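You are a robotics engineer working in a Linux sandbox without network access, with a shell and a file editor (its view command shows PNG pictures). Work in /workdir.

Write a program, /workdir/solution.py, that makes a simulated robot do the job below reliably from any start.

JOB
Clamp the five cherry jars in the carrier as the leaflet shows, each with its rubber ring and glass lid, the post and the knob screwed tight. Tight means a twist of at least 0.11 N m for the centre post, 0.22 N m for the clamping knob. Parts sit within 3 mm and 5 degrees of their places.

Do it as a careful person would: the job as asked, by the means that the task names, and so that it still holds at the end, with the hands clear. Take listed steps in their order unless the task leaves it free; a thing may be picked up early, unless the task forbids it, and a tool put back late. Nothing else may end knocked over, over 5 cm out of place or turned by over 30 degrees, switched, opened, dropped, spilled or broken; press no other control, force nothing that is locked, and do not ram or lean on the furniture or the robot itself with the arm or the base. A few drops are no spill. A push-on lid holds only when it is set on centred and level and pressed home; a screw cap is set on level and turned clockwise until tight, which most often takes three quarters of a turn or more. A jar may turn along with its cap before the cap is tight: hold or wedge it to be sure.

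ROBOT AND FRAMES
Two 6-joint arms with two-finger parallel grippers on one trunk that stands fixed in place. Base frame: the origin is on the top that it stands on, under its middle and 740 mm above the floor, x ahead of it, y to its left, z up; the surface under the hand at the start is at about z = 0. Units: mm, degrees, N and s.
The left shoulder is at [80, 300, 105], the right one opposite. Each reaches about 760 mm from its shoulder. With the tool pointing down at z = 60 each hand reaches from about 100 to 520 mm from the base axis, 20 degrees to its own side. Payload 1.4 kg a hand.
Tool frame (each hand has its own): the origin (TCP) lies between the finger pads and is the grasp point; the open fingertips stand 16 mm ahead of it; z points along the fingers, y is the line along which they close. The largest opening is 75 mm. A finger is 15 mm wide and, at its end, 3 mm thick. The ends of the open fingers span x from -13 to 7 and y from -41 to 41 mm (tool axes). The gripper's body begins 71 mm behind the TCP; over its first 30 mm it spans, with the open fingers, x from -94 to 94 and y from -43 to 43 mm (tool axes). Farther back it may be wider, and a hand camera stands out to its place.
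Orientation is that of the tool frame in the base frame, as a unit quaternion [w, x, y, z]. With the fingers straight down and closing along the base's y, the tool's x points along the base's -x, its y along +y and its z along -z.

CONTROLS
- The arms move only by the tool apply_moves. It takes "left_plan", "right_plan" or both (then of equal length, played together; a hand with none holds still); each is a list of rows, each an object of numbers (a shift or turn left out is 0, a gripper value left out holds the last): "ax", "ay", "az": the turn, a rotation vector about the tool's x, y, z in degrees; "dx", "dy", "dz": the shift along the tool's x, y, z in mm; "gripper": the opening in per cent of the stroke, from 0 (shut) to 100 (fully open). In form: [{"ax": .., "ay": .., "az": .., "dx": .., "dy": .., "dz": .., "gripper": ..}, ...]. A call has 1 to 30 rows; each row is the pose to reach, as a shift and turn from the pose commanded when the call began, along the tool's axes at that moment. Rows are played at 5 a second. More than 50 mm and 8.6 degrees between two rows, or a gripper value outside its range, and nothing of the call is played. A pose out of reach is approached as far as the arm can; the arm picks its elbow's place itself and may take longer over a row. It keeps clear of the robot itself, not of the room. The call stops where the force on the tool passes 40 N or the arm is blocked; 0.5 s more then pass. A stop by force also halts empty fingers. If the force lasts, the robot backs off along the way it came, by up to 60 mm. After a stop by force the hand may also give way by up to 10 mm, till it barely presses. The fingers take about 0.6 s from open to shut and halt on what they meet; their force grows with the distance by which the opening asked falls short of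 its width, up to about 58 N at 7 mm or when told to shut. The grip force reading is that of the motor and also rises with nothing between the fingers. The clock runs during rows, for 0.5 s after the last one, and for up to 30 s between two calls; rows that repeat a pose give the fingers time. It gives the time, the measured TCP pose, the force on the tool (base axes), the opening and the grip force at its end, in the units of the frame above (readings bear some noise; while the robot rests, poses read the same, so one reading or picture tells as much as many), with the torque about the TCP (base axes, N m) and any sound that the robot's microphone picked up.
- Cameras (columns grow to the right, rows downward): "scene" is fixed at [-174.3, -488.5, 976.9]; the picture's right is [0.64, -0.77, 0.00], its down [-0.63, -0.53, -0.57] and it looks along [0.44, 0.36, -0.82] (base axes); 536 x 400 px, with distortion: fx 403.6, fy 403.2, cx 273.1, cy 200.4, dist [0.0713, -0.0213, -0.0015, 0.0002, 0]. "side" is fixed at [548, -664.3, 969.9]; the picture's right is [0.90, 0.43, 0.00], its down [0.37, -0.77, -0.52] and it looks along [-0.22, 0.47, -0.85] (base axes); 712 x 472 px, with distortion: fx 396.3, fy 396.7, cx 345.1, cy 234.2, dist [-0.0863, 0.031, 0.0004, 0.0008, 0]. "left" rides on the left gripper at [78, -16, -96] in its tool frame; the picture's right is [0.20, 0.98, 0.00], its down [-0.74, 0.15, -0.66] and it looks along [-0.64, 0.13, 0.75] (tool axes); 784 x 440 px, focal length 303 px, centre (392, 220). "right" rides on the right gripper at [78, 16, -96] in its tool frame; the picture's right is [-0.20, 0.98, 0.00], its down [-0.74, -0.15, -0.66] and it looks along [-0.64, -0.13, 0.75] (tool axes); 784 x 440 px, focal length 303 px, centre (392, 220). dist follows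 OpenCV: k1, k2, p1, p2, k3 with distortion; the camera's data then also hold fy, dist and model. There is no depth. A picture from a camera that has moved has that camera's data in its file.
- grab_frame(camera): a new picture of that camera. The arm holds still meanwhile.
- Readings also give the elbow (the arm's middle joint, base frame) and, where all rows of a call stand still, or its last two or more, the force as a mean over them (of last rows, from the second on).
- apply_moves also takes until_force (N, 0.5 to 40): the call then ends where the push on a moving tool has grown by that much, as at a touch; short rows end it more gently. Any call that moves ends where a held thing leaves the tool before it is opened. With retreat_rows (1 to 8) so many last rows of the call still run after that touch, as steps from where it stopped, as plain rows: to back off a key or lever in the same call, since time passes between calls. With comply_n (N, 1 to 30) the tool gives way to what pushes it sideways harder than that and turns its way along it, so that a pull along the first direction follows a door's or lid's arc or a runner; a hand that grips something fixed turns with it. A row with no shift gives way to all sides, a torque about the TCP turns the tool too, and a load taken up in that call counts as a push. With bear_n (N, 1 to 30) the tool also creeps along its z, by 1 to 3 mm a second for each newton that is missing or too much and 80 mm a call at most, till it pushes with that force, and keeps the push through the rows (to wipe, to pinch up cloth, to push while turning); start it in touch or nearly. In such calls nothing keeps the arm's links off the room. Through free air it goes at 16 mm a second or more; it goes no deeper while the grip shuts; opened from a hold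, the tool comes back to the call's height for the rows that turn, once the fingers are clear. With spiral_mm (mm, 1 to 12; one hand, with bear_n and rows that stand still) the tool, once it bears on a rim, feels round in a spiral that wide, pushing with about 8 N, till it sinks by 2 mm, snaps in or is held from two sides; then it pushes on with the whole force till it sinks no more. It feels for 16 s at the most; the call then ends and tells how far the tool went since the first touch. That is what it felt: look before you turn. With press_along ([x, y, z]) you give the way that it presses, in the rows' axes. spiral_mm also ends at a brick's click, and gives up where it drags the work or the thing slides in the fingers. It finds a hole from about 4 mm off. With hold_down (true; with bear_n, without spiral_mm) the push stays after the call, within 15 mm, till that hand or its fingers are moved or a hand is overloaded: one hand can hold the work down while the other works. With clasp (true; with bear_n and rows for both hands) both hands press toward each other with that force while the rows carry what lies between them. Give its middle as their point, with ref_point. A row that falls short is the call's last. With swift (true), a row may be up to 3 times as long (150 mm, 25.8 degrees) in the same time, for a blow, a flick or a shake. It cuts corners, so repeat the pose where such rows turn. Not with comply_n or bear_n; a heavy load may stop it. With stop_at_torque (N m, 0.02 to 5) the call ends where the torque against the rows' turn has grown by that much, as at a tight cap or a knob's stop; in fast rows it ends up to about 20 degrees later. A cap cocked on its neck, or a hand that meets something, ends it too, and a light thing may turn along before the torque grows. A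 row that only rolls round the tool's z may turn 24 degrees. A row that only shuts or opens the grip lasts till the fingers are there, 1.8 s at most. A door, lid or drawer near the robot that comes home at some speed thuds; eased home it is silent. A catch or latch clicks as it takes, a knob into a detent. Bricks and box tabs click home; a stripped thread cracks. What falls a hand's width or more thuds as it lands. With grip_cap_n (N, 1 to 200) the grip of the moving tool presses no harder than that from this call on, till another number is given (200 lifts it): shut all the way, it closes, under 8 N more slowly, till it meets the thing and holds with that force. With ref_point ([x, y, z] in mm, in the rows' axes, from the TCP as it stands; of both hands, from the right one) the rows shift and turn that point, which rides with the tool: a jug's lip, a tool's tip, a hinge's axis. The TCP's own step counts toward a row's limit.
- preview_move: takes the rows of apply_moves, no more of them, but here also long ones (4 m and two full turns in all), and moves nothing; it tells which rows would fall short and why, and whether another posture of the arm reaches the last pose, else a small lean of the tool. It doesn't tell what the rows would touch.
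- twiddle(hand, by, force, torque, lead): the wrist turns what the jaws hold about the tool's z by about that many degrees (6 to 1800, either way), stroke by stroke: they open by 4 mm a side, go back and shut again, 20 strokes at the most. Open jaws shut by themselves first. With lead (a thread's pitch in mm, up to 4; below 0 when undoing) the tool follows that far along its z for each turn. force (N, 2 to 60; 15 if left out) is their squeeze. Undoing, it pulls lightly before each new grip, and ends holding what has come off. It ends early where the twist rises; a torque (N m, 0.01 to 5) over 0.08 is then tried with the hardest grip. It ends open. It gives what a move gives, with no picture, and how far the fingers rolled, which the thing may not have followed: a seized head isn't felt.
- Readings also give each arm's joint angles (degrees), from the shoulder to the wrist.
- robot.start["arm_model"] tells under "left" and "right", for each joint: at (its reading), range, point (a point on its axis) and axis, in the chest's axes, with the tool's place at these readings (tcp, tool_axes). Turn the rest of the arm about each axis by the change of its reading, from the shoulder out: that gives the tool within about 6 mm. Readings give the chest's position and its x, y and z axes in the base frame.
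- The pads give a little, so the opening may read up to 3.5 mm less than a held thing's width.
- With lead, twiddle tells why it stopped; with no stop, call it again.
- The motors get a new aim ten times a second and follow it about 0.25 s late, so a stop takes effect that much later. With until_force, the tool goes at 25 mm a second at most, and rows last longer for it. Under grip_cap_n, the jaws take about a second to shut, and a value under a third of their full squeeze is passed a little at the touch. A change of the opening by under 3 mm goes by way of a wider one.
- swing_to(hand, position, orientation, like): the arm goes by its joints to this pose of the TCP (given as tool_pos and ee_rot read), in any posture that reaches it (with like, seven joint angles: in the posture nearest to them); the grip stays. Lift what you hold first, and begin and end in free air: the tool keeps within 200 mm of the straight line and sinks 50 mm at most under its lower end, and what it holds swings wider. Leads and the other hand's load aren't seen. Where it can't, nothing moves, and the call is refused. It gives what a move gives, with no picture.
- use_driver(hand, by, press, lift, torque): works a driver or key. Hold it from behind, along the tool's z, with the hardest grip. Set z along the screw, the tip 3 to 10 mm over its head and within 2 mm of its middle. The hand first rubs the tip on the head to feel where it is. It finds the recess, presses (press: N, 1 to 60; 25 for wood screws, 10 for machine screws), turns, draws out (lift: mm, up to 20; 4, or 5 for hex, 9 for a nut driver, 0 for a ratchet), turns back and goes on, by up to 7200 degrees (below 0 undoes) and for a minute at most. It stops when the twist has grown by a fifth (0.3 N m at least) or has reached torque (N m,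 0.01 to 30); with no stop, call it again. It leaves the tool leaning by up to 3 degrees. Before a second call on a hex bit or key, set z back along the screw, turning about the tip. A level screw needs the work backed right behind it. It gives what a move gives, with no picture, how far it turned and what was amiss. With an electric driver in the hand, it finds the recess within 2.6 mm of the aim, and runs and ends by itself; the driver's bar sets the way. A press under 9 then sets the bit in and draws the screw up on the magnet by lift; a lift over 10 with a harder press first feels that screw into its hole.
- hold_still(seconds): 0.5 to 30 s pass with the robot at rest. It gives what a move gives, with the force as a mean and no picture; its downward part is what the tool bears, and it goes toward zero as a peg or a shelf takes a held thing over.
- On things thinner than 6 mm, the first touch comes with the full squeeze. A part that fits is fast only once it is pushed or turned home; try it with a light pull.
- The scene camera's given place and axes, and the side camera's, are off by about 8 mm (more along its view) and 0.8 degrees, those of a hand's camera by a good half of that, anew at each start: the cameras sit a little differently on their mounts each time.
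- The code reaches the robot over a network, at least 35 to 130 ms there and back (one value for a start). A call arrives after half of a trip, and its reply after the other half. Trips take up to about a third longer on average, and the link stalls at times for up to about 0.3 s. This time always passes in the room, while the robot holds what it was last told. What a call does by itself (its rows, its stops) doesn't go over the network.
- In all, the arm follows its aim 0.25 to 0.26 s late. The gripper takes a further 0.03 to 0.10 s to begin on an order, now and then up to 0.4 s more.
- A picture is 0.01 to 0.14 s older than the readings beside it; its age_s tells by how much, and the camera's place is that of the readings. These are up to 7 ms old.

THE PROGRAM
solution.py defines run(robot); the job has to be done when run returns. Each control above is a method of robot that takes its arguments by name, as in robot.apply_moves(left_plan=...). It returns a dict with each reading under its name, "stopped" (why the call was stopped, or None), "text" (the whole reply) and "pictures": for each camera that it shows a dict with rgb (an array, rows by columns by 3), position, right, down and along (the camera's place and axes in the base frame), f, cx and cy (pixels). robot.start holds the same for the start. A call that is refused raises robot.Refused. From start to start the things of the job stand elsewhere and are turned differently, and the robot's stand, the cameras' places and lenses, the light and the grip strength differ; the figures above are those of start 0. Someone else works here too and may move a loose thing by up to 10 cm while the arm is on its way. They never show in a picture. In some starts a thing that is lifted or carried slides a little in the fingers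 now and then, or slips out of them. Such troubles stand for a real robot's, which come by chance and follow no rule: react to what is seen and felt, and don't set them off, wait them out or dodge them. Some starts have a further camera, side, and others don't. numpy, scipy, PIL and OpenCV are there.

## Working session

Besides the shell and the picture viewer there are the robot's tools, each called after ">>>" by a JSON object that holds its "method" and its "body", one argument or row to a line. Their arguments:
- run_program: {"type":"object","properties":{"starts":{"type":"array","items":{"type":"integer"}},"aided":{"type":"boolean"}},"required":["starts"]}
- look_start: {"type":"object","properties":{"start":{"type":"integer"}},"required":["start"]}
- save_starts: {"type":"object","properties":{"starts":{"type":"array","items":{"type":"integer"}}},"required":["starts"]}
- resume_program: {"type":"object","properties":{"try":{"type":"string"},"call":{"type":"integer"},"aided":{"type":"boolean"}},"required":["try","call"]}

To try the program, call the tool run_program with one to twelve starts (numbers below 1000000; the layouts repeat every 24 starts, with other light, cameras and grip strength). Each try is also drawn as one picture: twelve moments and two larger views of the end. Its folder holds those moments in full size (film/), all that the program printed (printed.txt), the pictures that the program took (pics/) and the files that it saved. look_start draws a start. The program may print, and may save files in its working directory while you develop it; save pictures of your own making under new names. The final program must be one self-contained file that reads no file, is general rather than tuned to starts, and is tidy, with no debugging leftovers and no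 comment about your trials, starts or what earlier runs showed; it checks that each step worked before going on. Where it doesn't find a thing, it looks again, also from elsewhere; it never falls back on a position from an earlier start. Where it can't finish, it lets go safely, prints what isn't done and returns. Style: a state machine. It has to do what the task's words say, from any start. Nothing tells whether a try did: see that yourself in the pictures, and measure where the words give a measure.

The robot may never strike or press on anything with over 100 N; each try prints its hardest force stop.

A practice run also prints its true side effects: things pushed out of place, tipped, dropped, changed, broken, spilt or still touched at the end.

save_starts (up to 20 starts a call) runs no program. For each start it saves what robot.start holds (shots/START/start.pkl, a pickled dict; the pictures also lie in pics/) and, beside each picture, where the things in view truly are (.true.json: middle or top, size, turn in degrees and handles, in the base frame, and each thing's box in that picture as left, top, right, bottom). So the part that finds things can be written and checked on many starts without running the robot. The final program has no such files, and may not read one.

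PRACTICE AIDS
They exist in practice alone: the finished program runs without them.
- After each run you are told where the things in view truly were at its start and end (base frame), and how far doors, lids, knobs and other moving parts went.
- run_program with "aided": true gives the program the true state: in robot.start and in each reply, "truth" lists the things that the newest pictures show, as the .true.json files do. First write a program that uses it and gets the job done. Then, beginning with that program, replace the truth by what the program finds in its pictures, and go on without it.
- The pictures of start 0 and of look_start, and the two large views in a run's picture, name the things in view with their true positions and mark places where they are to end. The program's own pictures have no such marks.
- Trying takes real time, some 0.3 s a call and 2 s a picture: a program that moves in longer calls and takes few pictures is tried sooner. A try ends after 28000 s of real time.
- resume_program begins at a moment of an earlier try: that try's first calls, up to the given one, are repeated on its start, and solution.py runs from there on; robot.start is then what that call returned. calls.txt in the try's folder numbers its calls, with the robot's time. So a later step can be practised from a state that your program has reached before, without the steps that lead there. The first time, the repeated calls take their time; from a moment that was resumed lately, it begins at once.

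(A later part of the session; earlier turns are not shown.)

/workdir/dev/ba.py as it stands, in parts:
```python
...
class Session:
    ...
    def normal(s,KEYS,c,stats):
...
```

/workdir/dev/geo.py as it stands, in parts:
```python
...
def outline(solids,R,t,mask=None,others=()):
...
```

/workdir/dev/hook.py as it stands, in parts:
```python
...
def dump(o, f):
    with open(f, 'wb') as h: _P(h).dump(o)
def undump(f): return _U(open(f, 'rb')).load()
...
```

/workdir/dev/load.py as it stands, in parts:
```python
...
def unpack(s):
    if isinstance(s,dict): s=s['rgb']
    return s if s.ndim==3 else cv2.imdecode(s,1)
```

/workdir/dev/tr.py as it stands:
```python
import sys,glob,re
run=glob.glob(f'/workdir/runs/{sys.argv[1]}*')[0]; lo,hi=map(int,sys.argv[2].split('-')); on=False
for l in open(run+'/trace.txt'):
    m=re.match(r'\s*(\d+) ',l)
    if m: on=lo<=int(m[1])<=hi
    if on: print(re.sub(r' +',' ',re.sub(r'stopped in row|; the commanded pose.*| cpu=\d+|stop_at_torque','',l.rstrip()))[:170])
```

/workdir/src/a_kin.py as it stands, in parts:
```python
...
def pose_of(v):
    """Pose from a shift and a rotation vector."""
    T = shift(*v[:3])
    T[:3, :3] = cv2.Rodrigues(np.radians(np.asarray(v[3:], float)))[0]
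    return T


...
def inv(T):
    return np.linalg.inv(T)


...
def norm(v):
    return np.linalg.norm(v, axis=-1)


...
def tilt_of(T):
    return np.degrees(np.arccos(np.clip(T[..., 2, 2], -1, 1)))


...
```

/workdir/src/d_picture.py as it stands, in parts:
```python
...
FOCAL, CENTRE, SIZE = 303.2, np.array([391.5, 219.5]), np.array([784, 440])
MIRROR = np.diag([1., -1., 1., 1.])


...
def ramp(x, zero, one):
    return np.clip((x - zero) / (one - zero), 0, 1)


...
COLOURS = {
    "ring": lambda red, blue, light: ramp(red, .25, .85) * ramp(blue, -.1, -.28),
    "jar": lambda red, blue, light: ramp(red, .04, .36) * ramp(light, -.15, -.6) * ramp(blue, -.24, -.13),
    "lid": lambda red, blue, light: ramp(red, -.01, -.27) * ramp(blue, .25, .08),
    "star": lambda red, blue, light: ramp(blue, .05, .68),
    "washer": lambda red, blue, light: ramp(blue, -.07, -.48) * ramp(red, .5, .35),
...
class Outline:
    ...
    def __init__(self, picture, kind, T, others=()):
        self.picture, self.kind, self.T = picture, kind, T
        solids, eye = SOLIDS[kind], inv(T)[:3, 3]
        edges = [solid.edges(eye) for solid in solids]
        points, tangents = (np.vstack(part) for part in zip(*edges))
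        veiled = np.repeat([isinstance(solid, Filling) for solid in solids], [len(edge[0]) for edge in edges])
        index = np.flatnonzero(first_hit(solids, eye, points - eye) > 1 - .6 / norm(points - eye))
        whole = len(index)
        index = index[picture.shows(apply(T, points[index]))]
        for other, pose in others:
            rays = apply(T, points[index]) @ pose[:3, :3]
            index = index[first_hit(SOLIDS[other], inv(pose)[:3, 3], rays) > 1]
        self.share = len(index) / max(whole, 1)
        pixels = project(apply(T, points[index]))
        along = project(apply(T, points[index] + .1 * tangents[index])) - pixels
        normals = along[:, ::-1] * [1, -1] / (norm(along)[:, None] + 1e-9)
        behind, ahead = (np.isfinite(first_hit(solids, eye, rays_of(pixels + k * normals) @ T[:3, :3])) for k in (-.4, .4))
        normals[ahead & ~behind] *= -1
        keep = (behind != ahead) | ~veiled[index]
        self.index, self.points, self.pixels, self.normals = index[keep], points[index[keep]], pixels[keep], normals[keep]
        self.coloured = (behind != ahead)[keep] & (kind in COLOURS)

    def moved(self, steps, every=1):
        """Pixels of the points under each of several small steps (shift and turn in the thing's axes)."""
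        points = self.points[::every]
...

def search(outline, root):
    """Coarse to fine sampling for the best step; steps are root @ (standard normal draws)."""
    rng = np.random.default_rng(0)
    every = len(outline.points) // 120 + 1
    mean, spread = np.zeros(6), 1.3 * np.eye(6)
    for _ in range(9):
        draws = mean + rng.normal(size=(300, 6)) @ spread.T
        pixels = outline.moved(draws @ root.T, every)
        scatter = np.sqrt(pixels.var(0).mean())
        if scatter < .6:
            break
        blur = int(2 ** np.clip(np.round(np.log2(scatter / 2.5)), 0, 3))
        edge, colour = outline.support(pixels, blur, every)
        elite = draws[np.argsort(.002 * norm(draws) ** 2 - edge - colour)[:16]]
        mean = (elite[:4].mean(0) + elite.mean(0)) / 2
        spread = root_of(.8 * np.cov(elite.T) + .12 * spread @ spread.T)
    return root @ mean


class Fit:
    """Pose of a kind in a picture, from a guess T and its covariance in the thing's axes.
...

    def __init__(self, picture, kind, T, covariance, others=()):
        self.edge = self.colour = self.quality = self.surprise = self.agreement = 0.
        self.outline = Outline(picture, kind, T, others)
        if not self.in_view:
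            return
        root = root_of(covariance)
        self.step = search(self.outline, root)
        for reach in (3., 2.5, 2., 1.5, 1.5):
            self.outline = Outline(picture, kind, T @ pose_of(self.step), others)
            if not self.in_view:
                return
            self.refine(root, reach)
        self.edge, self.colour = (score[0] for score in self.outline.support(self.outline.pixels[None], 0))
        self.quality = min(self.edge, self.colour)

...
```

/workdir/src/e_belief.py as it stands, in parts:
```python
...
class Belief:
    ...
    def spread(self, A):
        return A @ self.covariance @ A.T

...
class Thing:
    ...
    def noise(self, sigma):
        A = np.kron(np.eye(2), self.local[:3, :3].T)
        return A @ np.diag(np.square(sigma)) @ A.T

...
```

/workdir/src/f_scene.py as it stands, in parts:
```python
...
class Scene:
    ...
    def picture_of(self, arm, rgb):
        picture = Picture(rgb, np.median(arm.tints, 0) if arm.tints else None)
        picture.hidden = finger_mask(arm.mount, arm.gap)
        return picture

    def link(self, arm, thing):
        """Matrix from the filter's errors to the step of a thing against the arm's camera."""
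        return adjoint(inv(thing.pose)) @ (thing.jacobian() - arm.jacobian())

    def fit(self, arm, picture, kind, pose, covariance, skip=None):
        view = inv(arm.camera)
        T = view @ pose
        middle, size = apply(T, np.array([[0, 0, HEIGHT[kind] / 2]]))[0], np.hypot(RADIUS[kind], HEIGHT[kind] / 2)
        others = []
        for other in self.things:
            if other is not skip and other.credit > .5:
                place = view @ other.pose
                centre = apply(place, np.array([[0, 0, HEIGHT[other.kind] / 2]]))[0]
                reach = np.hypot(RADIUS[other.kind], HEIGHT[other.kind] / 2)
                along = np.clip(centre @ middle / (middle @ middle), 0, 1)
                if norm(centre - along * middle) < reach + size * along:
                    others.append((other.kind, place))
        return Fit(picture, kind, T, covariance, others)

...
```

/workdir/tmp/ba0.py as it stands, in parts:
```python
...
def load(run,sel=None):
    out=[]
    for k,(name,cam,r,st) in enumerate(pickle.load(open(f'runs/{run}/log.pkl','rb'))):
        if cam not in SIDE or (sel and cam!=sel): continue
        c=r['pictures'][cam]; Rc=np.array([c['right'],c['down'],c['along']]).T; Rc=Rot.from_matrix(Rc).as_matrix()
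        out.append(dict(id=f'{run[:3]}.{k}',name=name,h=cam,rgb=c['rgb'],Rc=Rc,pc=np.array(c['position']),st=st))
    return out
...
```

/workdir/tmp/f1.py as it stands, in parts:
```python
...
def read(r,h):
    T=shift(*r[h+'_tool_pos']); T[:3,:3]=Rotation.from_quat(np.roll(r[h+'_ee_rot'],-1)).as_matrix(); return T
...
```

View /workdir/tmp/a.png

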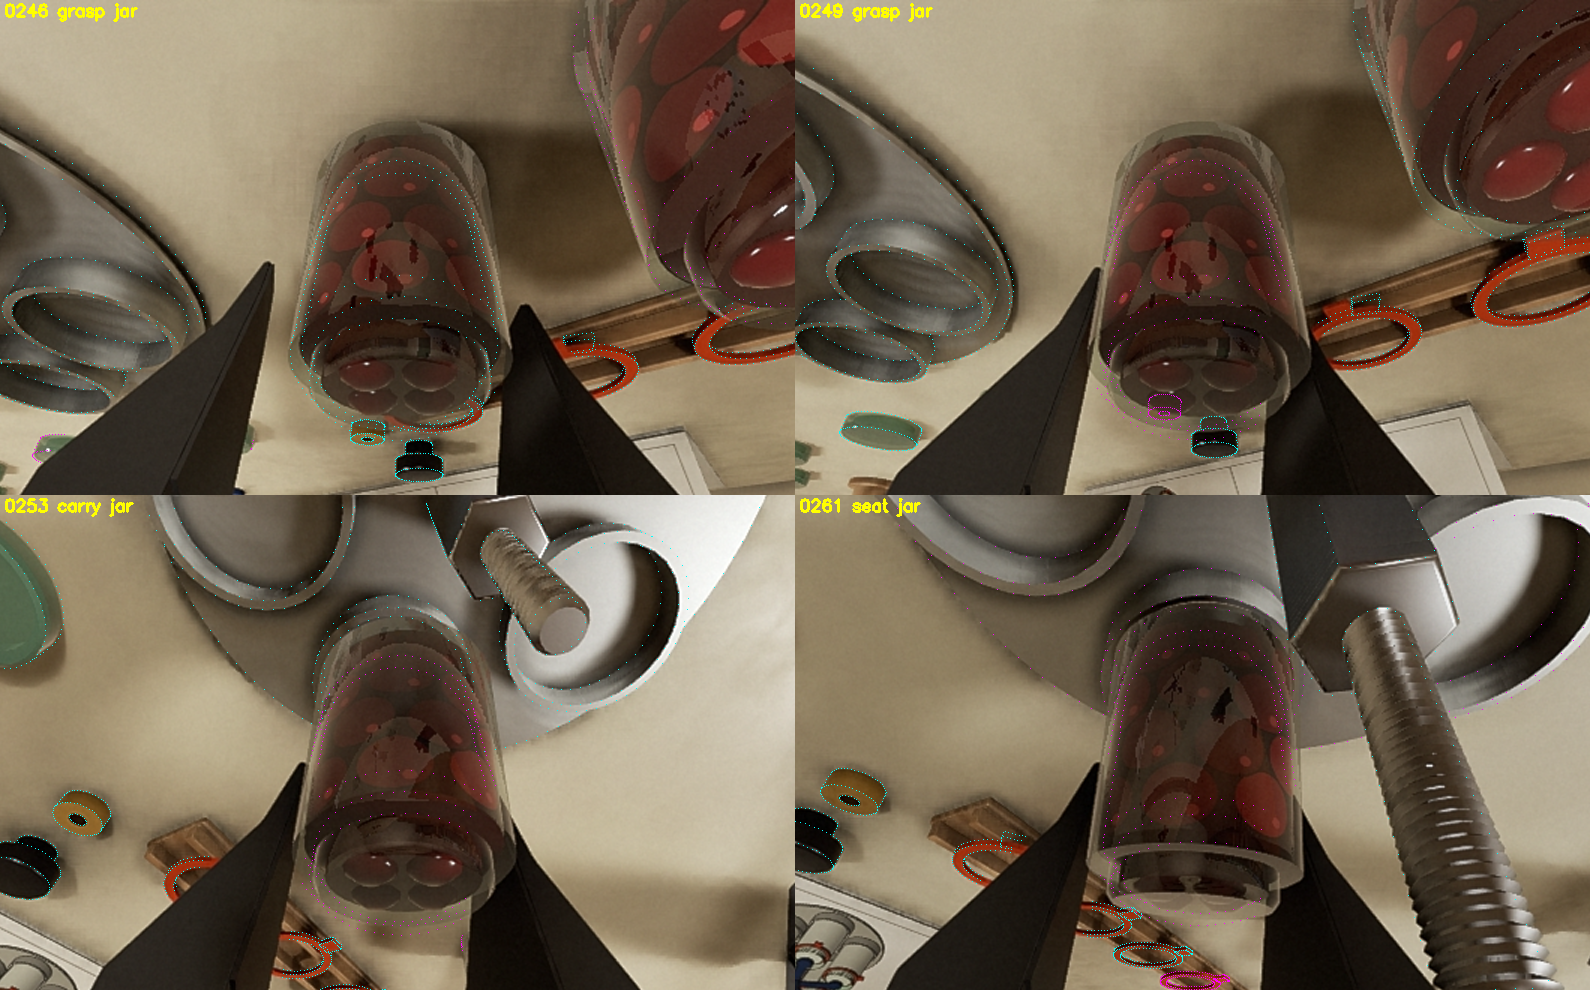

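```bash
cd /workdir && python - <<'EOF'
p='src/d_picture.py'; s=open(p).read()
s=s.replace('''def search(outline, root):
    """Coarse to fine sampling for the best step; steps are root @ (standard normal draws)."""
    rng = np.random.default_rng(0)''','''def search(outline, root, seed):
    """Coarse to fine sampling for the best step; steps are root @ (standard normal draws)."""
    rng = np.random.default_rng(seed)''')
s=s.replace("- edge - colour)[:16]]","- edge - colour * outline.colourful)[:16]]")
s=s.replace('''        self.coloured = (behind != ahead)[keep] & (kind in COLOURS)
''','''        self.coloured = (behind != ahead)[keep] & (kind in COLOURS)
        # From close by, the cherries look pale through a jar's thick foot.
        self.colourful = ramp(norm(eye), NEAR, NEAR + 90) if kind == "jar" else 1
''')
s=s.replace("covariance, others=()):\n        self.edge","covariance, others=(), seed=0):\n        self.edge").replace("search(self.outline, root)","search(self.outline, root, seed)")
s=s.replace("MIRROR = np.diag([1., -1., 1., 1.])","MIRROR = np.diag([1., -1., 1., 1.])\nNEAR = 210")
open(p,'w').write(s)
p='src/f_scene.py'; s=open(p).read()
s=s.replace("def fit(self, arm, picture, kind, pose, covariance, skip=None):","def fit(self, arm, picture, kind, pose, covariance, skip=None, seed=0):").replace("return Fit(picture, kind, T, covariance, others)","return Fit(picture, kind, T, covariance, others, seed)")
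open(p,'w').write(s)
EOF
cat > tmp/h2.py <<'EOF'
exec(open('dev/load.py').read())
def sc_(f): return f'e{f.edge:.2f}c{f.colour:.2f}a{f.agreement:.2f}'
rng=np.random.default_rng(1); from collections import defaultdict
R=defaultdict(list)
sets=[('019_start33',166,181),('019_start33',724,820),('019_start24',162,196),('019_start27',150,234),('019_start33',56,70),('019_start33',830,1100),('019_start33',1305,1350)]
for run,lo,hi in sets[int(sys.argv[1])::2]:
  for f in sorted(glob.glob(f'runs/{run}/look*.pkl')):
    n=int(f[-8:-4])
    if not lo<=n<=hi: continue
    sc,h,s,tag=undump(f)[:4]; arm=sc.arms[h]; t=arm.held
    if t is None: continue
    pic=sc.picture_of(arm,unpack(s))
    cov=sc.belief.spread(sc.link(arm,t))
    a=sc.fit(arm,pic,t.kind,t.pose,cov,t)
    if not a.in_view: print(n,t.kind,'not in view'); continue
    good=t.local@pose_of(a.step)
    for k in range(3):
        p=rng.normal(size=6)*[2,0,2,0,3,0]+[0,0,2,0,0,0]
        L=pose_of(p)@good; old=t.local; t.local=L
        nar=sc.fit(arm,pic,t.kind,t.pose,cov,t)
        fits=[sc.fit(arm,pic,t.kind,t.pose,cov+t.noise([4,.5,4,2,7,2]),t,seed) for seed in range(3)]
        def err(b):
            if not b.in_view: return 99
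            d=inv(good)@L@pose_of(b.step); return max(norm(d[:2,3]),abs(d[2,3])/2,tilt_of(d)/2.5)
        best=max(fits,key=lambda f:f.edge+f.agreement)
        R[t.kind].append([err(fits[0]),err(best),err(nar),a.edge+a.agreement,best.edge+best.agreement,nar.edge+nar.agreement,a.colour])
        t.local=old
pickle.dump(dict(R),open(f'tmp/h2_{sys.argv[1]}.pkl','wb'))
EOF
(timeout 560 python tmp/h2.py 0 & timeout 560 python tmp/h2.py 1; wait); cat > tmp/h3.py <<'EOF'
import pickle,numpy as np
np.set_printoptions(precision=2,suppress=True,linewidth=170)
R={}
for i in (0,1):
    for k,v in pickle.load(open(f'tmp/h2_{i}.pkl','rb')).items(): R.setdefault(k,[]).extend(v)
for k,v in R.items():
    v=np.array(v); ok=v[:,1]<1; nb=v[:,2]>1
    print(k,len(v),'ok first',(v[:,0]<1).mean().round(2),'best3',ok.mean().round(2),'narrow',(~nb).mean().round(2),'true score',np.percentile(v[:,3],[0,10,50]),'wrong-true',np.percentile((v[:,4]-v[:,3])[~ok],[50,100]) if (~ok).any() else '','gain when narrow wrong',np.percentile((v[:,4]-v[:,5])[nb&ok],[0,10,50]) if (nb&ok).any() else '','col',np.percentile(v[:,6],[0,10,50]))
EOF
python tmp/h3.py
```

```text
jar 153 ok first 0.63 best3 0.68 narrow 0.25 true score [0.96 1.09 1.27] wrong-true [-0.23  0.08] gain when narrow wrong [0.2  0.39 0.58] col [0.   0.02 0.11]
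post 15 ok first 0.73 best3 0.8 narrow 0.13 true score [1.39 1.39 1.56] wrong-true [0.02 0.05] gain when narrow wrong [0.13 0.15 0.54] col [0.68 0.68 0.75]
washer 18 ok first 0.67 best3 0.67 narrow 0.22 true score [1.43 1.43 1.76] wrong-true [0.02 0.14] gain when narrow wrong [0.16 0.25 1.09] col [0.87 0.87 0.93]
knob 15 ok first 0.93 best3 0.93 narrow 0.2 true score [1.48 1.48 1.55] wrong-true [-0.04 -0.04] gain when narrow wrong [0.23 0.52 0.83] col [0.46 0.46 0.66]
ring 75 ok first 1.0 best3 1.0 narrow 0.29 true score [1.41 1.46 1.62] wrong-true  gain when narrow wrong [0.36 0.5  0.82] col [0.6  0.72 0.83]
lid 90 ok first 0.56 best3 0.57 narrow 0.16 true score [0.71 1.36 1.48] wrong-true [0.06 0.92] gain when narrow wrong [-0.03  0.06  0.85] col [0.14 0.28 0.37]
star 15 ok first 1.0 best3 1.0 narrow 0.27 true score [1.34 1.34 1.36] wrong-true  gain when narrow wrong [0.36 0.57 1.  ] col [0.57 0.57 0.62]
```

```bash
cd /workdir && cat >> tmp/h3.py <<'EOF'
for k,v in R.items(): print(k,np.percentile(np.array(v)[:,1],[50,75,90,97,100]))
EOF
python tmp/h3.py | tail -7; cat > dev/slides.py <<'EOF'
import sys,glob,re,numpy as np
for run in sorted(glob.glob(f'/workdir/runs/{sys.argv[1]}*')):
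    last=None; kind=''
    for l in open(run+'/trace.txt'):
        m=re.match(r'\d+ ([A-Z]+) (\w*)',l)
        if m:
            st=m[1]; kind=m[2] or kind
            if st=='GRASP': last=np.zeros(6); first=True
        m=re.match(r'\s*(\d+) LOOK (\w+).*inhand\[(.*)\]',l)
        if m:
            v=np.array(m[3].split(),float); d=v-last
            if kind not in sys.argv[2:] and (np.abs(d[:3]).max()>(2.5 if first else 1.2) or np.abs(d[3:]).max()>(4 if first else 2)) : print(run[-2:],m[1],st,kind,m[2],'first' if first else '',d.round(1))
            last=v; first=False
        if 'left the tool' in l: print(run[-2:],kind,st,l[:60].strip(),'LEFT')
EOF
python dev/slides.py 019 jar | head -40;  python dev/slides.py 019 | grep LEFT
```

```text
jar [ 0.21  2.92 11.85 14.12 16.51]
post [0.42 0.6  1.93 2.68 3.15]
washer [0.87 1.04 1.13 4.62 8.25]
knob [0.74 0.81 0.89 1.06 1.16]
ring [0.06 0.15 0.21 0.32 0.37]
lid [0.78 2.04 3.04 4.83 5.44]
star [0.05 0.06 0.08 0.09 0.09]
27 55 GRASP post seen first [-0.3 -0.1  0.8  0.   0.2 -7.6]
33 1075 SEAT lid seen  [-0.7  0.6  2.1  1.  -4.7 -0.4]
33 1552 SEAT knob seen  [ 0.8 -0.3  0.5  0.  -6.5 -0.1]
33 1876 SEAT knob seen  [-3.2  0.8  1.7  1.2  5.1  0.2]
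33 1900 SEAT knob seen  [ 1.8 -0.3 -4.5 -0.7  8.8 -0.1]
37 57 GRASP post seen first [-0.6 -0.2  0.2 -7.7  0.4 -9.3]
```

```bash
cd /workdir && python dev/tr.py 019_start33 1090-1125; echo; python dev/tr.py 019_start33 1285-1300;  echo; python dev/tr.py 019_start33 1315-1365
```

```text
 1090 LOOK seen rel[182.5 -273.7 -74.0] tilt 0.7 yaw 4 sw inhand[0.9 -0.0 -1.0 0.3 0.4 -0.1]
1090 CARRY star t=1636
 1091 19r rel[70.9 -49.5 111.6] tilt 10.0 yaw 52 F[3 3 1] Tz -0.02 gap 26.8/34
 1092 LOOK seen rel[70.0 -49.8 111.5] tilt 9.9 yaw 52 LLs inhand[0.9 -0.0 -1.0 0.3 0.4 -0.2]
 1093 7r rel[0.6 1.6 65.6] tilt 1.1 yaw 72 F[-0 0 -2] Tz -0.01 gap 26.8/34
 1094 LOOK seen rel[0.9 1.6 66.5] tilt 1.2 yaw 72 LsLLP inhand[0.9 -0.0 -1.0 0.2 0.4 -0.2]
 1095 6r rel[1.3 -1.2 42.4] tilt 0.7 yaw 72 F[2 3 -1] Tz 0.00 gap 26.8/35
 1096 LOOK seen rel[0.1 -1.2 42.2] tilt 0.6 yaw 72 LLsLLP inhand[0.9 -0.0 -1.1 0.2 0.4 -0.2]
1096 SEAT star t=1646
 1097 3r rel[0.2 -0.2 40.6] tilt 0.2 yaw 72 F[2 3 -1] Tz 0.02 gap 26.8/35
 1098 4r rel[-0.0 -1.0 35.7] tilt 0.1 yaw 72 F[3 3 -1] Tz 0.00 gap 26.8/35
 1099 LOOK seen rel[-0.0 -0.9 35.6] tilt 0.1 yaw 72 LLsLLP inhand[0.9 -0.0 -1.1 0.2 0.4 -0.2]
 1100 12r rel[0.3 0.5 3.1] tilt 0.2 yaw 72 F[2 3 6] Tz -0.02 gap 26.8/34
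 1101 LOOK seen rel[0.7 0.1 3.5] tilt 0.1 yaw 72 LLsRLLLP inhand[0.9 -0.0 -1.1 0.2 0.4 -0.3]
 1102 11r rel[1.9 1.1 44.0] tilt 0.3 yaw 72 F[-2 -3 -4] Tz -0.05 gap 26.8/34
 1103 3r rel[-1.0 -1.0 39.2] tilt 0.6 yaw 72 F[3 4 -1] Tz 0.05 gap 26.8/34
 1104 3r rel[-0.3 0.0 41.3] tilt 0.1 yaw 72 F[1 0 -3] Tz -0.02 gap 26.8/34
 1105 4r rel[-0.3 0.5 34.5] tilt 0.1 yaw 72 F[2 3 -1] Tz 0.00 gap 26.8/35
 1106 LOOK seen rel[0.2 -0.1 34.5] tilt 0.1 yaw 72 LLsLLP inhand[0.9 -0.0 -1.1 0.2 0.4 -0.3]
 1107 12r rel[0.4 0.1 2.9] tilt 0.2 yaw 72 F[-1 -2 0] Tz 0.00 gap 26.8/34
 1108 LOOK seen rel[0.4 0.1 3.4] tilt 0.4 yaw 72 LLsRLLLP inhand[0.9 -0.0 -1.1 0.2 0.4 -0.3]
 1109 11r rel[0.4 0.2 45.8] tilt 0.5 yaw 72 F[-3 -4 -4] Tz -0.02 gap 26.8/34
 1110 4r rel[-0.2 -0.0 40.5] tilt 0.4 yaw 72 F[1 2 -2] Tz -0.01 gap 26.8/34
 1111 4r rel[-0.9 -0.6 32.5] tilt 0.6 yaw 72 F[3 4 -1] Tz 0.03 gap 26.8/34
 1112 LOOK seen rel[-0.4 -1.2 32.3] tilt 0.6 yaw 72 LLsLLP inhand[0.9 -0.0 -1.1 0.2 0.4 -0.3]
 1113 11r rel[0.1 0.8 2.8] tilt 0.2 yaw 72 F[2 2 6] Tz -0.06 gap 26.8/34
 1114 LOOK seen rel[0.2 0.9 3.4] tilt 0.4 yaw 72 LLsRLLLP inhand[0.9 -0.0 -1.1 0.2 0.4 -0.3]
 1115 11r rel[0.8 1.1 45.8] tilt 0.5 yaw 72 F[-2 -4 -4] Tz -0.02 gap 26.8/34
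 1116 4r rel[-0.1 -0.4 40.7] tilt 0.4 yaw 72 F[0 0 -2] Tz -0.02 gap 26.8/34
 1117 3r rel[0.3 0.3 38.4] tilt 0.4 yaw 72 F[2 4 -1] Tz -0.01 gap 26.8/34
 1118 3r rel[-0.4 0.4 34.6] tilt 0.4 yaw 72 F[1 3 -1] Tz -0.02 gap 26.8/34
 1119 LOOK seen rel[-0.9 0.3 34.2] tilt 0.4 yaw 72 LLsLLP inhand[0.9 -0.0 -1.1 0.2 0.4 -0.3]
 1120 11r rel[0.4 0.9 3.1] tilt 0.6 yaw 72 F[2 2 5] Tz 0.01 gap 26.5/34
 1121 LOOK seen rel[0.2 0.9 3.4] tilt 0.2 yaw 73 LLsRLLLP inhand[0.9 -0.0 -1.0 -0.3 1.0 -1.5]
 1122 11r rel[1.8 0.6 45.0] tilt 0.2 yaw 72 F[-2 -3 -5] Tz 0.00 gap 26.5/34
 1123 4r rel[-1.5 -0.7 39.3] tilt 0.3 yaw 72 F[3 4 -2] Tz 0.05 gap 26.5/34
 1124 3r rel[-0.4 0.9 43.0] tilt 0.1 yaw 72 F[-2 -2 -4] Tz 0.03 gap 26.5/33
 1125 5r rel[-1.4 -1.0 32.9] tilt 0.2 yaw 72 F[2 4 -1] Tz 0.00 gap 26.5/34

 1285 3r rel[-0.1 0.1 39.4] tilt 0.2 yaw 72 F[2 2 -1] Tz -0.01 gap 26.5/32
 1286 4r rel[-1.1 0.8 35.0] tilt 0.3 yaw 72 F[3 3 -1] Tz 0.02 gap 26.5/33
 1287 LOOK seen rel[-0.4 0.1 34.4] tilt 0.2 yaw 72 LLsLLP inhand[0.9 -0.1 -0.9 -1.0 2.3 -3.3]
 1288 12r rel[0.4 0.5 3.1] tilt 0.2 yaw 72 F[2 3 4] Tz 0.03 gap 26.5/33
 1289 LOOK seen rel[0.3 0.9 3.1] tilt 0.1 yaw 72 LLsRRJLLLP inhand[0.9 -0.1 -0.9 -1.0 2.3 -3.3]
 1290 11r rel[-0.2 0.5 44.9] tilt 0.5 yaw 72 F[-1 -3 -4] Tz 0.00 gap 26.5/32
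 1291 4r rel[-0.9 -1.5 41.7] tilt 0.1 yaw 72 F[1 1 -2] Tz 0.00 gap 26.5/33
 1292 3r rel[-0.7 -1.4 41.4] tilt 0.1 yaw 72 F[-0 -1 -2] Tz -0.02 gap 26.5/32
 1293 4r rel[-0.2 -0.5 31.6] tilt 0.2 yaw 72 F[1 0 -3] Tz -0.02 gap 26.5/33
 1294 LOOK seen rel[-1.0 -0.2 31.4] tilt 0.2 yaw 72 LLsLLP inhand[0.9 -0.1 -0.9 -1.0 2.3 -3.3]
 1295 11r rel[0.5 0.7 3.3] tilt 0.1 yaw 72 F[1 4 5] Tz -0.01 gap 26.5/32
 1296 LOOK seen rel[0.2 0.9 3.0] tilt 0.1 yaw 72 LLsRRJLLLP inhand[0.9 -0.1 -0.9 -1.0 2.3 -3.3]
 1297 3r rel[0.3 0.9 4.5] tilt 0.3 yaw 72 F[-2 -3 -4] Tz 0.00 gap 26.5/33
1297 RELEASE star t=1943
 1298 2r rel[1.1 3.4 5.2] tilt 0.7 yaw 72 F[0 -2 0] Tz -0.02 gap 37.5/0
 1299 6r rel[1.1 3.4 5.2] tilt 0.7 yaw 72 F[-2 -3 -1] Tz 0.00 gap 37.5/0
1299 CHECK star t=1946
 1300 LOOK seen rel[0.0 0.8 3.1] tilt 0.2 yaw 72 LLsLLP
OFFSET True [0.8 3.1 0.2 0.1]
1300 CHOOSE t=1946
1300 APPROACH washer right at [409 -310 0] pitch 16 -> [327 51 111] t=1946

 1315 LOOK seen rel[0.4 -2.0 46.7] tilt 0.2 yaw 130 LLSLLwP inhand[-0.4 0.1 -1.3 0.2 0.0 -0.1]
 1316 6r rel[-2.3 -1.4 22.7] tilt 0.7 yaw 130 F[3 4 2] Tz -0.02 gap 21.5/21
 1317 LOOK seen rel[-1.7 -1.8 22.2] tilt 0.6 yaw 130 LLSJLLLwP inhand[-0.3 0.1 -1.4 0.2 0.1 -0.1]
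1317 SEAT washer t=1974
 1318 3r rel[-0.2 0.8 21.9] tilt 0.1 yaw 130 F[-0 -1 -1] Tz -0.04 gap 21.5/21
 1319 3r rel[-0.4 0.3 20.5] tilt 0.1 yaw 130 F[2 3 2] Tz 0.00 gap 21.5/21
 1320 4r rel[-0.4 0.1 15.3] tilt 0.1 yaw 130 F[2 3 1] Tz 0.01 gap 21.5/20
 1321 LOOK seen rel[-1.1 0.1 15.3] tilt 0.2 yaw 130 LLSJLLLwP inhand[-0.2 0.1 -1.5 0.2 0.1 -0.1]
 1322 7r rel[-0.9 -0.1 2.2] tilt 0.3 yaw 130 F[1 2 6] Tz 0.01 gap 21.5/21
 1323 LOOK seen rel[-1.0 0.3 3.0] tilt 0.2 yaw 130 LLSRJLLLwP inhand[-0.3 0.1 -1.5 0.2 0.2 -0.1]
 1324 3r rel[-1.0 0.5 3.3] tilt 0.2 yaw 130 F[-2 -3 -2] Tz 0.00 gap 21.5/20
1324 RELEASE washer t=1982
 1325 2r rel[-0.9 0.8 3.4] tilt 0.2 yaw 130 F[2 2 2] Tz 0.03 gap 33.5/0
 1326 6r rel[-0.9 0.8 3.4] tilt 0.2 yaw 130 F[-2 -4 -2] Tz -0.01 gap 33.5/0
1326 CHECK washer t=1986
 1327 LOOK seen rel[-0.8 0.5 2.9] tilt 0.2 yaw 130 LLSLLwP
OFFSET True [0.9 2.9 0.2 0.0]
1327 CHOOSE t=1986
1327 APPROACH knob right at [374 -111 -0] pitch 20 -> [327 51 121] t=1986
 1328 19r hand[-9.6 64.8 103.4 -0.2 -12.7 20.3] F[3 1 1] Tz -0.01 gap 59.5/0
 1329 LOOK seen hand[-9.8 64.6 102.5 -0.2 -12.7 20.6] LSkRL
 1330 7r hand[1.2 0.6 44.4 0.1 -0.0 -0.3] F[-1 0 -1] Tz 0.00 gap 59.5/0
 1331 LOOK seen hand[1.7 0.3 44.1 0.1 -0.0 -0.3] k
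1331 GRASP knob t=1994
 1332 7r hand[0.2 0.6 13.9 0.0 -0.1 -0.2] F[0 0 1] Tz -0.02 gap 59.5/0
 1333 LOOK seen hand[0.6 -0.2 13.7 0.1 -0.1 -0.2] k
 1334 4r hand[0.9 0.5 0.2 0.1 -0.0 0.2] F[0 -1 -0] Tz -0.03 gap 59.5/0
 1335 LOOK seen hand[1.0 -0.0 0.0 0.2 0.0 0.2] k
 1336 2r hand[-0.2 -0.2 -1.3 0.2 0.0 0.0] F[1 0 3] Tz -0.01 gap 36.5/34
 1337 5r rel[44.3 -163.1 -103.8] tilt 0.2 yaw -1 F[0 -1 -2] Tz -0.03 gap 36.5/34
 1338 LOOK seen rel[44.4 -163.2 -103.7] tilt 1.0 yaw -1 k inhand[0.8 0.2 -1.2 0.1 -1.2 0.1]
1338 CARRY knob t=2002
 1339 30r rel[66.5 -121.7 82.9] tilt 42.6 yaw 144 F[-0 -0 -1] Tz 0.02 gap 36.5/34
 1340 11r rel[45.0 -66.6 58.9] tilt 23.6 yaw -170 F[1 1 1] Tz -0.01 gap 36.5/34
 1341 LOOK seen rel[44.5 -66.8 58.7] tilt 23.8 yaw -170 cLLSkRRRLL inhand[0.8 0.2 -1.2 0.0 -1.4 0.1]
 1342 12r rel[-2.2 -0.7 33.6] tilt 0.3 yaw -122 F[-1 -4 -2] Tz 0.00 gap 36.5/34
 1343 LOOK seen rel[-1.9 -1.1 33.3] tilt 0.4 yaw -122 cLLSkLLL inhand[0.7 0.2 -1.1 -0.0 -1.5 0.1]
 1344 6r rel[-0.5 -0.5 13.5] tilt 0.7 yaw -122 F[2 3 0] Tz -0.01 gap 36.5/34
 1345 LOOK seen rel[-1.3 -0.3 12.8] tilt 0.8 yaw -122 cLLSkLLL inhand[0.7 0.2 -1.0 -0.1 -1.6 0.1]
1345 SEAT knob t=2018
 1346 4r rel[0.5 -0.7 11.3] tilt 0.1 yaw -122 F[1 3 1] Tz 0.01 gap 36.5/35
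 1347 4r rel[1.5 -1.4 9.0] tilt 0.8 yaw -122 F[-0 2 6] Tz -0.01 gap 36.5/34
 1348 LOOK seen rel[0.2 -0.4 9.6] tilt 0.6 yaw -122 cLLSkLLL inhand[0.7 0.2 -0.9 -0.1 -1.8 0.1]
 1349 4r rel[-0.6 0.9 12.2] tilt 0.8 yaw -122 F[-1 -2 -2] Tz 0.01 gap 36.5/34
 1350 4r rel[-0.5 0.3 11.0] tilt 0.5 yaw -123 F[1 3 1] Tz 0.00 gap 36.5/34
 1351 4r rel[1.0 -0.4 10.0] tilt 0.8 yaw -122 F[-1 2 6] Tz 0.00 gap 36.5/34
 1352 LOOK seen rel[0.3 -0.3 10.0] tilt 0.7 yaw -122 cLLSkLLL inhand[0.7 0.2 -0.9 -0.2 -1.9 0.1]
 1353 4r rel[1.3 1.1 16.9] tilt 0.5 yaw -122 F[-0 0 0] Tz -0.05 gap 36.5/34
 1354 4r rel[-0.2 -0.1 9.9] tilt 0.2 yaw -122 F[-1 -3 -2] Tz 0.02 gap 36.5/34
 1355 3r rel[-0.3 -0.2 10.2] tilt 0.3 yaw -122 F[0 2 -0] Tz 0.01 gap 36.5/34
 1356 4r rel[0.7 -0.8 9.5] tilt 0.4 yaw -122 F[-2 3 8] Tz -0.04 gap 36.5/34
 1357 LOOK seen rel[0.1 -0.4 9.7] tilt 0.4 yaw -122 cLLSkLLL inhand[0.7 0.2 -0.9 -0.2 -2.0 0.1]
 1358 4r rel[-0.1 0.8 13.1] tilt 0.2 yaw -122 F[0 -1 -1] Tz 0.03 gap 36.5/33
 1359 3r rel[0.7 0.9 12.8] tilt 0.3 yaw -122 F[-2 -4 -2] Tz 0.01 gap 36.5/34
 1360 3r rel[0.4 -0.3 9.8] tilt 0.2 yaw -122 F[-1 -2 -0] Tz 0.01 gap 36.5/34
 1361 4r rel[1.1 -0.6 9.2] tilt 0.2 yaw -122 F[-2 2 8] Tz -0.01 gap 36.5/34
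 1362 LOOK seen rel[0.4 -0.3 9.6] tilt 0.1 yaw -122 cLLSkLLL inhand[0.7 0.2 -0.8 -0.2 -2.2 0.1]
 1363 4r rel[0.8 0.6 13.9] tilt 0.0 yaw -122 F[-1 -2 -2] Tz 0.01 gap 36.5/34
 1364 3r rel[-0.5 0.1 10.2] tilt 0.2 yaw -122 F[1 3 3] Tz 0.03 gap 36.5/34
 1365 3r rel[-1.1 0.4 10.4] tilt 0.3 yaw -123 F[0 2 3] Tz 0.04 gap 36.5/34
```

```bash
cd /workdir && python dev/tr.py 019_start33 1345-2411 | grep LOOK | grep -o "rel\[[^]]*\]" | sed 's/rel\[//;s/\]//' | awk '$3<12 && $3>-3 {r=sqrt($1*$1+$2*$2); k=int(r*2)/2; n[k]++; s[k]+=$3; if(!(k in m)||$3<m[k])m[k]=$3} END{for(k in n) print k,n[k],s[k]/n[k],m[k]}' | sort -n; python dev/show.py 019_start33 1294,1323,1345,1362 1.5 "(130,0,660,330)"
```

```text
0 9 6.86667 -1.0
0.5 65 8.47385 -1.0
1 78 9.86154 -0.9
1.5 27 10.2037 9.7
2 5 8.4 -0.5
2.5 3 8.3 6.2
3 4 10.725 8.7
3.5 2 4.4 -2.2
4 2 11.2 11.1
4.5 2 9.85 8.6
5.5 1 11.1 11.1
['1294', '1323', '1345', '1362']
```

View /workdir/tmp/a.png

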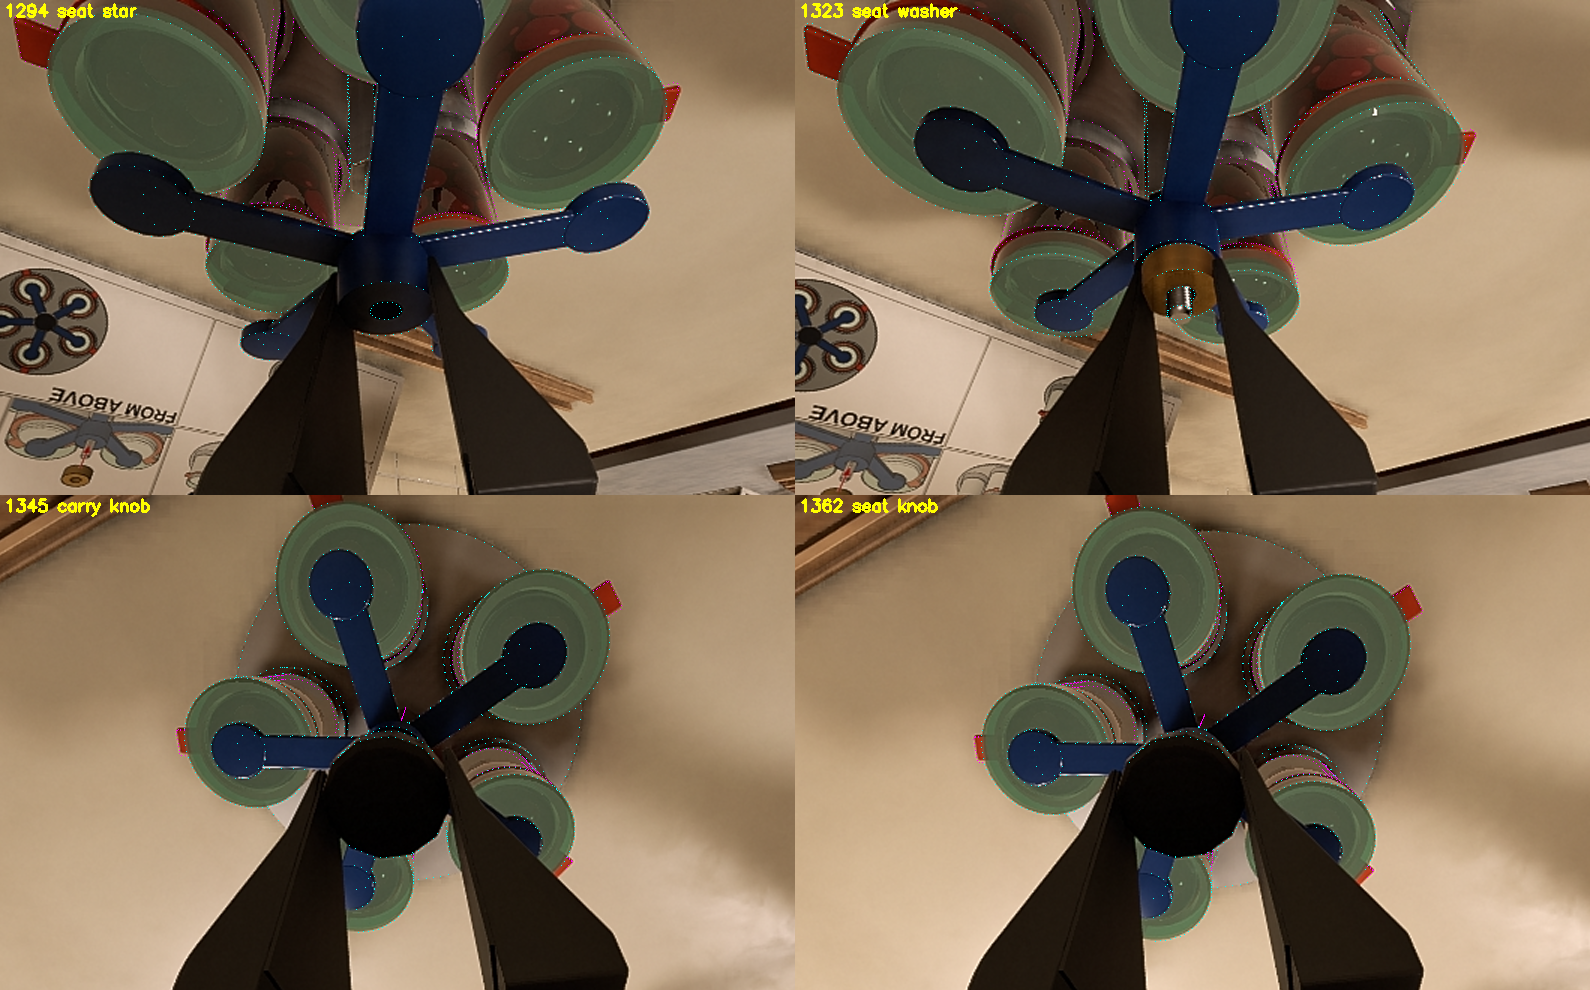

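```bash
cd /workdir && python dev/tr.py 019_start33 1345-2411 | grep -B1 LOOK | grep -v "^--" | paste - - | sed 's/.*F\[\([^]]*\)\].*LOOK \([A-Za-z]*\) rel\[\([^]]*\)\] tilt \([0-9.]*\).*/\3 \4 \1 \2/' | awk '$3<12 && $3>3 && NF==8 {printf "%.1f:%.1f/t%.0f/F%d ", sqrt($1*$1+$2*$2),$3,$4,$7}' | tr ' ' '\n' | sort -n | awk '{a[NR]=$0} END{for(i=1;i<=NR;i++) if(i%6==0||i>NR-22) printf "%s ",a[i]}'; echo; for s in 24 27 33 37; do n=$(grep "SEAT post" runs/019_start$s/trace.txt | head -1 | cut -d' ' -f1); echo "== $s"; python dev/tr.py 019_start$s $n-$((n+9)) | cut -c1-110 | grep -v CHOOSE; done
```

```text
== 24
 63 LOOK seen rel[0.2 -1.2 11.9] tilt 0.8 yaw 51 cjjlp inhand[-0.1 -0.2 0.6 -0.2 -0.3 2.9]
63 SEAT post t=124
 64 4r rel[0.4 0.2 6.2] tilt 0.1 yaw 51 F[0 1 -1] Tz 0.02 gap 17.8/58
 65 3r rel[0.6 -0.4 7.6] tilt 0.1 yaw 50 F[-1 -1 -2] Tz -0.02 gap 17.8/58
 66 4r rel[-0.5 -0.1 4.1] tilt 0.1 yaw 50 F[2 1 3] Tz 0.00 gap 17.8/58
 67 LOOK seen rel[-0.4 0.2 4.1] tilt 0.2 yaw 50 cjjlp inhand[-0.2 -0.2 0.7 -0.2 -0.3 2.8]
67 RELEASE post t=129
 68 2r rel[0.2 -0.3 4.1] tilt 0.2 yaw 50 F[-1 -1 0] Tz 0.02 gap 28.9/0
 69 5r rel[0.2 -0.3 4.1] tilt 0.2 yaw 50 F[1 1 -1] Tz -0.03 gap 28.9/0
69 CHECK post t=132
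 70 LOOK seen rel[-1.0 1.0 2.2] tilt 0.5 yaw 51 crjjlp
OFFSET True [1.5 2.2 0.5 0.0]
70 STRADDLE post t=132
 71 30r hand[71.6 -372.4 249.1] yaw -2 z 10.2 carrier[305.6 -47.2 10.0] F[2 0 3] Tz -0.02 gap 28.9/0
 72 6r hand[-3.0 -479.4 239.5] yaw -42 z 10.2 carrier[305.6 -47.2 10.0] F[0 0 -0] Tz 0.00 gap 28.9/0
== 27
 61 LOOK seen rel[0.6 0.9 12.8] tilt 0.2 yaw 115 crjwrrrllssp inhand[0.1 -0.0 0.4 0.1 -0.1 -7.6]
61 SEAT post t=128
 62 4r rel[-0.6 -1.0 7.4] tilt 0.1 yaw 115 F[-0 1 -0] Tz -0.02 gap 17.8/59
 63 3r rel[-0.9 -0.1 7.4] tilt 0.1 yaw 115 F[-0 -0 -2] Tz -0.02 gap 17.8/59
 64 4r rel[0.6 -0.8 3.6] tilt 0.1 yaw 115 F[1 1 5] Tz -0.05 gap 17.8/59
 65 LOOK seen rel[0.2 -0.1 4.1] tilt 0.2 yaw 115 crjrrrllssp inhand[0.2 -0.0 0.3 0.1 -0.2 -7.5]
65 RELEASE post t=132
 66 2r rel[-0.6 0.4 3.6] tilt 0.1 yaw 115 F[-0 0 1] Tz 0.01 gap 28.7/0
 67 5r rel[-0.6 0.4 3.6] tilt 0.1 yaw 115 F[-0 0 -1] Tz 0.00 gap 28.7/0
67 CHECK post t=135
 68 LOOK seen rel[0.2 -0.3 3.7] tilt 0.7 yaw 115 cjwrrrllssp
OFFSET True [0.4 3.7 0.7 0.0]
68 STRADDLE post t=135
 69 30r hand[-3.2 5.5 38.1] yaw 126 z 11.7 carrier[200.0 -98.4 41.6] F[-1 -2 -1] Tz -0.01 gap 42.7/0
 70 2r hand[-2.3 1.1 36.2] yaw 127 z 11.7 carrier[200.0 -98.4 41.6] F[-2 -2 -1] Tz -0.01 gap 42.7/0
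== 33
 64 LOOK seen rel[0.4 -0.1 10.9] tilt 0.5 yaw -144 cljrlp inhand[0.6 0.1 -1.1 0.3 0.4 -3.0]
64 SEAT post t=130
 65 3r rel[-0.1 -0.4 6.0] tilt 0.3 yaw -144 F[2 2 -2] Tz 0.02 gap 17.8/58
 66 3r rel[1.4 1.4 9.6] tilt 0.2 yaw -144 F[-2 -2 -2] Tz -0.02 gap 17.8/58
 67 4r rel[-0.2 -0.2 3.5] tilt 0.3 yaw -144 F[4 4 5] Tz 0.03 gap 17.8/58
 68 LOOK seen rel[0.3 -0.2 3.6] tilt 0.2 yaw -144 cljrlp inhand[0.6 0.0 -1.1 0.4 0.4 -2.9]
68 RELEASE post t=135
 69 2r rel[0.6 0.4 3.6] tilt 0.2 yaw -144 F[-3 -1 -2] Tz 0.00 gap 28.8/0
 70 5r rel[0.6 0.4 3.6] tilt 0.2 yaw -144 F[-1 -3 -1] Tz 0.01 gap 28.8/0
70 CHECK post t=138
 71 LOOK seen rel[-0.1 0.2 5.6] tilt 0.4 yaw -144 cljrlp
OFFSET True [0.2 5.6 0.4 0.0]
71 STRADDLE post t=138
 72 22r hand[-20.3 -583.6 241.4] yaw -39 z 13.6 carrier[328.0 50.7 0.8] F[-0 -1 1] Tz 0.03 gap 28.8/0
 73 18r hand[3.2 1.8 35.4] yaw 7 z 13.6 carrier[328.0 50.7 0.8] F[-2 1 0] Tz -0.02 gap 43.0/0
== 37
 63 LOOK seen rel[-0.1 1.4 11.8] tilt 0.1 yaw 80 rjjckp inhand[-0.6 -0.2 0.2 -7.7 0.3 -9.4]
63 SEAT post t=120
 64 3r rel[1.7 -0.3 8.2] tilt 0.1 yaw 79 F[1 -1 -0] Tz 0.02 gap 17.6/53
 65 3r rel[0.6 -0.8 8.4] tilt 0.2 yaw 79 F[2 1 -1] Tz -0.01 gap 17.6/53
 66 4r rel[0.5 0.1 3.8] tilt 0.3 yaw 79 F[1 -1 6] Tz 0.00 gap 17.6/53
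 67 LOOK seen rel[0.9 -0.4 4.2] tilt 0.3 yaw 79 jckp inhand[-0.6 -0.2 0.2 -7.7 0.3 -9.4]
67 RELEASE post t=124
 68 2r rel[1.3 -0.6 3.2] tilt 0.4 yaw 79 F[0 0 1] Tz -0.03 gap 28.6/0
 69 5r rel[1.3 -0.6 3.2] tilt 0.4 yaw 79 F[-0 1 -1] Tz 0.02 gap 28.6/0
69 CHECK post t=127
 70 LOOK seen rel[0.7 -0.1 5.6] tilt 2.4 yaw 79 rjjjckp
OFFSET True [0.7 5.6 2.4 0.0]
70 STRADDLE post t=127
 71 23r hand[-0.6 1.3 35.9] yaw 56 z 13.6 carrier[257.4 -276.2 66.2] F[1 -1 0] Tz 0.01 gap 42.6/0
 72 LOOK seen hand[0.6 2.1 36.4] yaw 55 z 12.8 carrier[257.1 -276.3 66.2] rrrjjjcwkP
```

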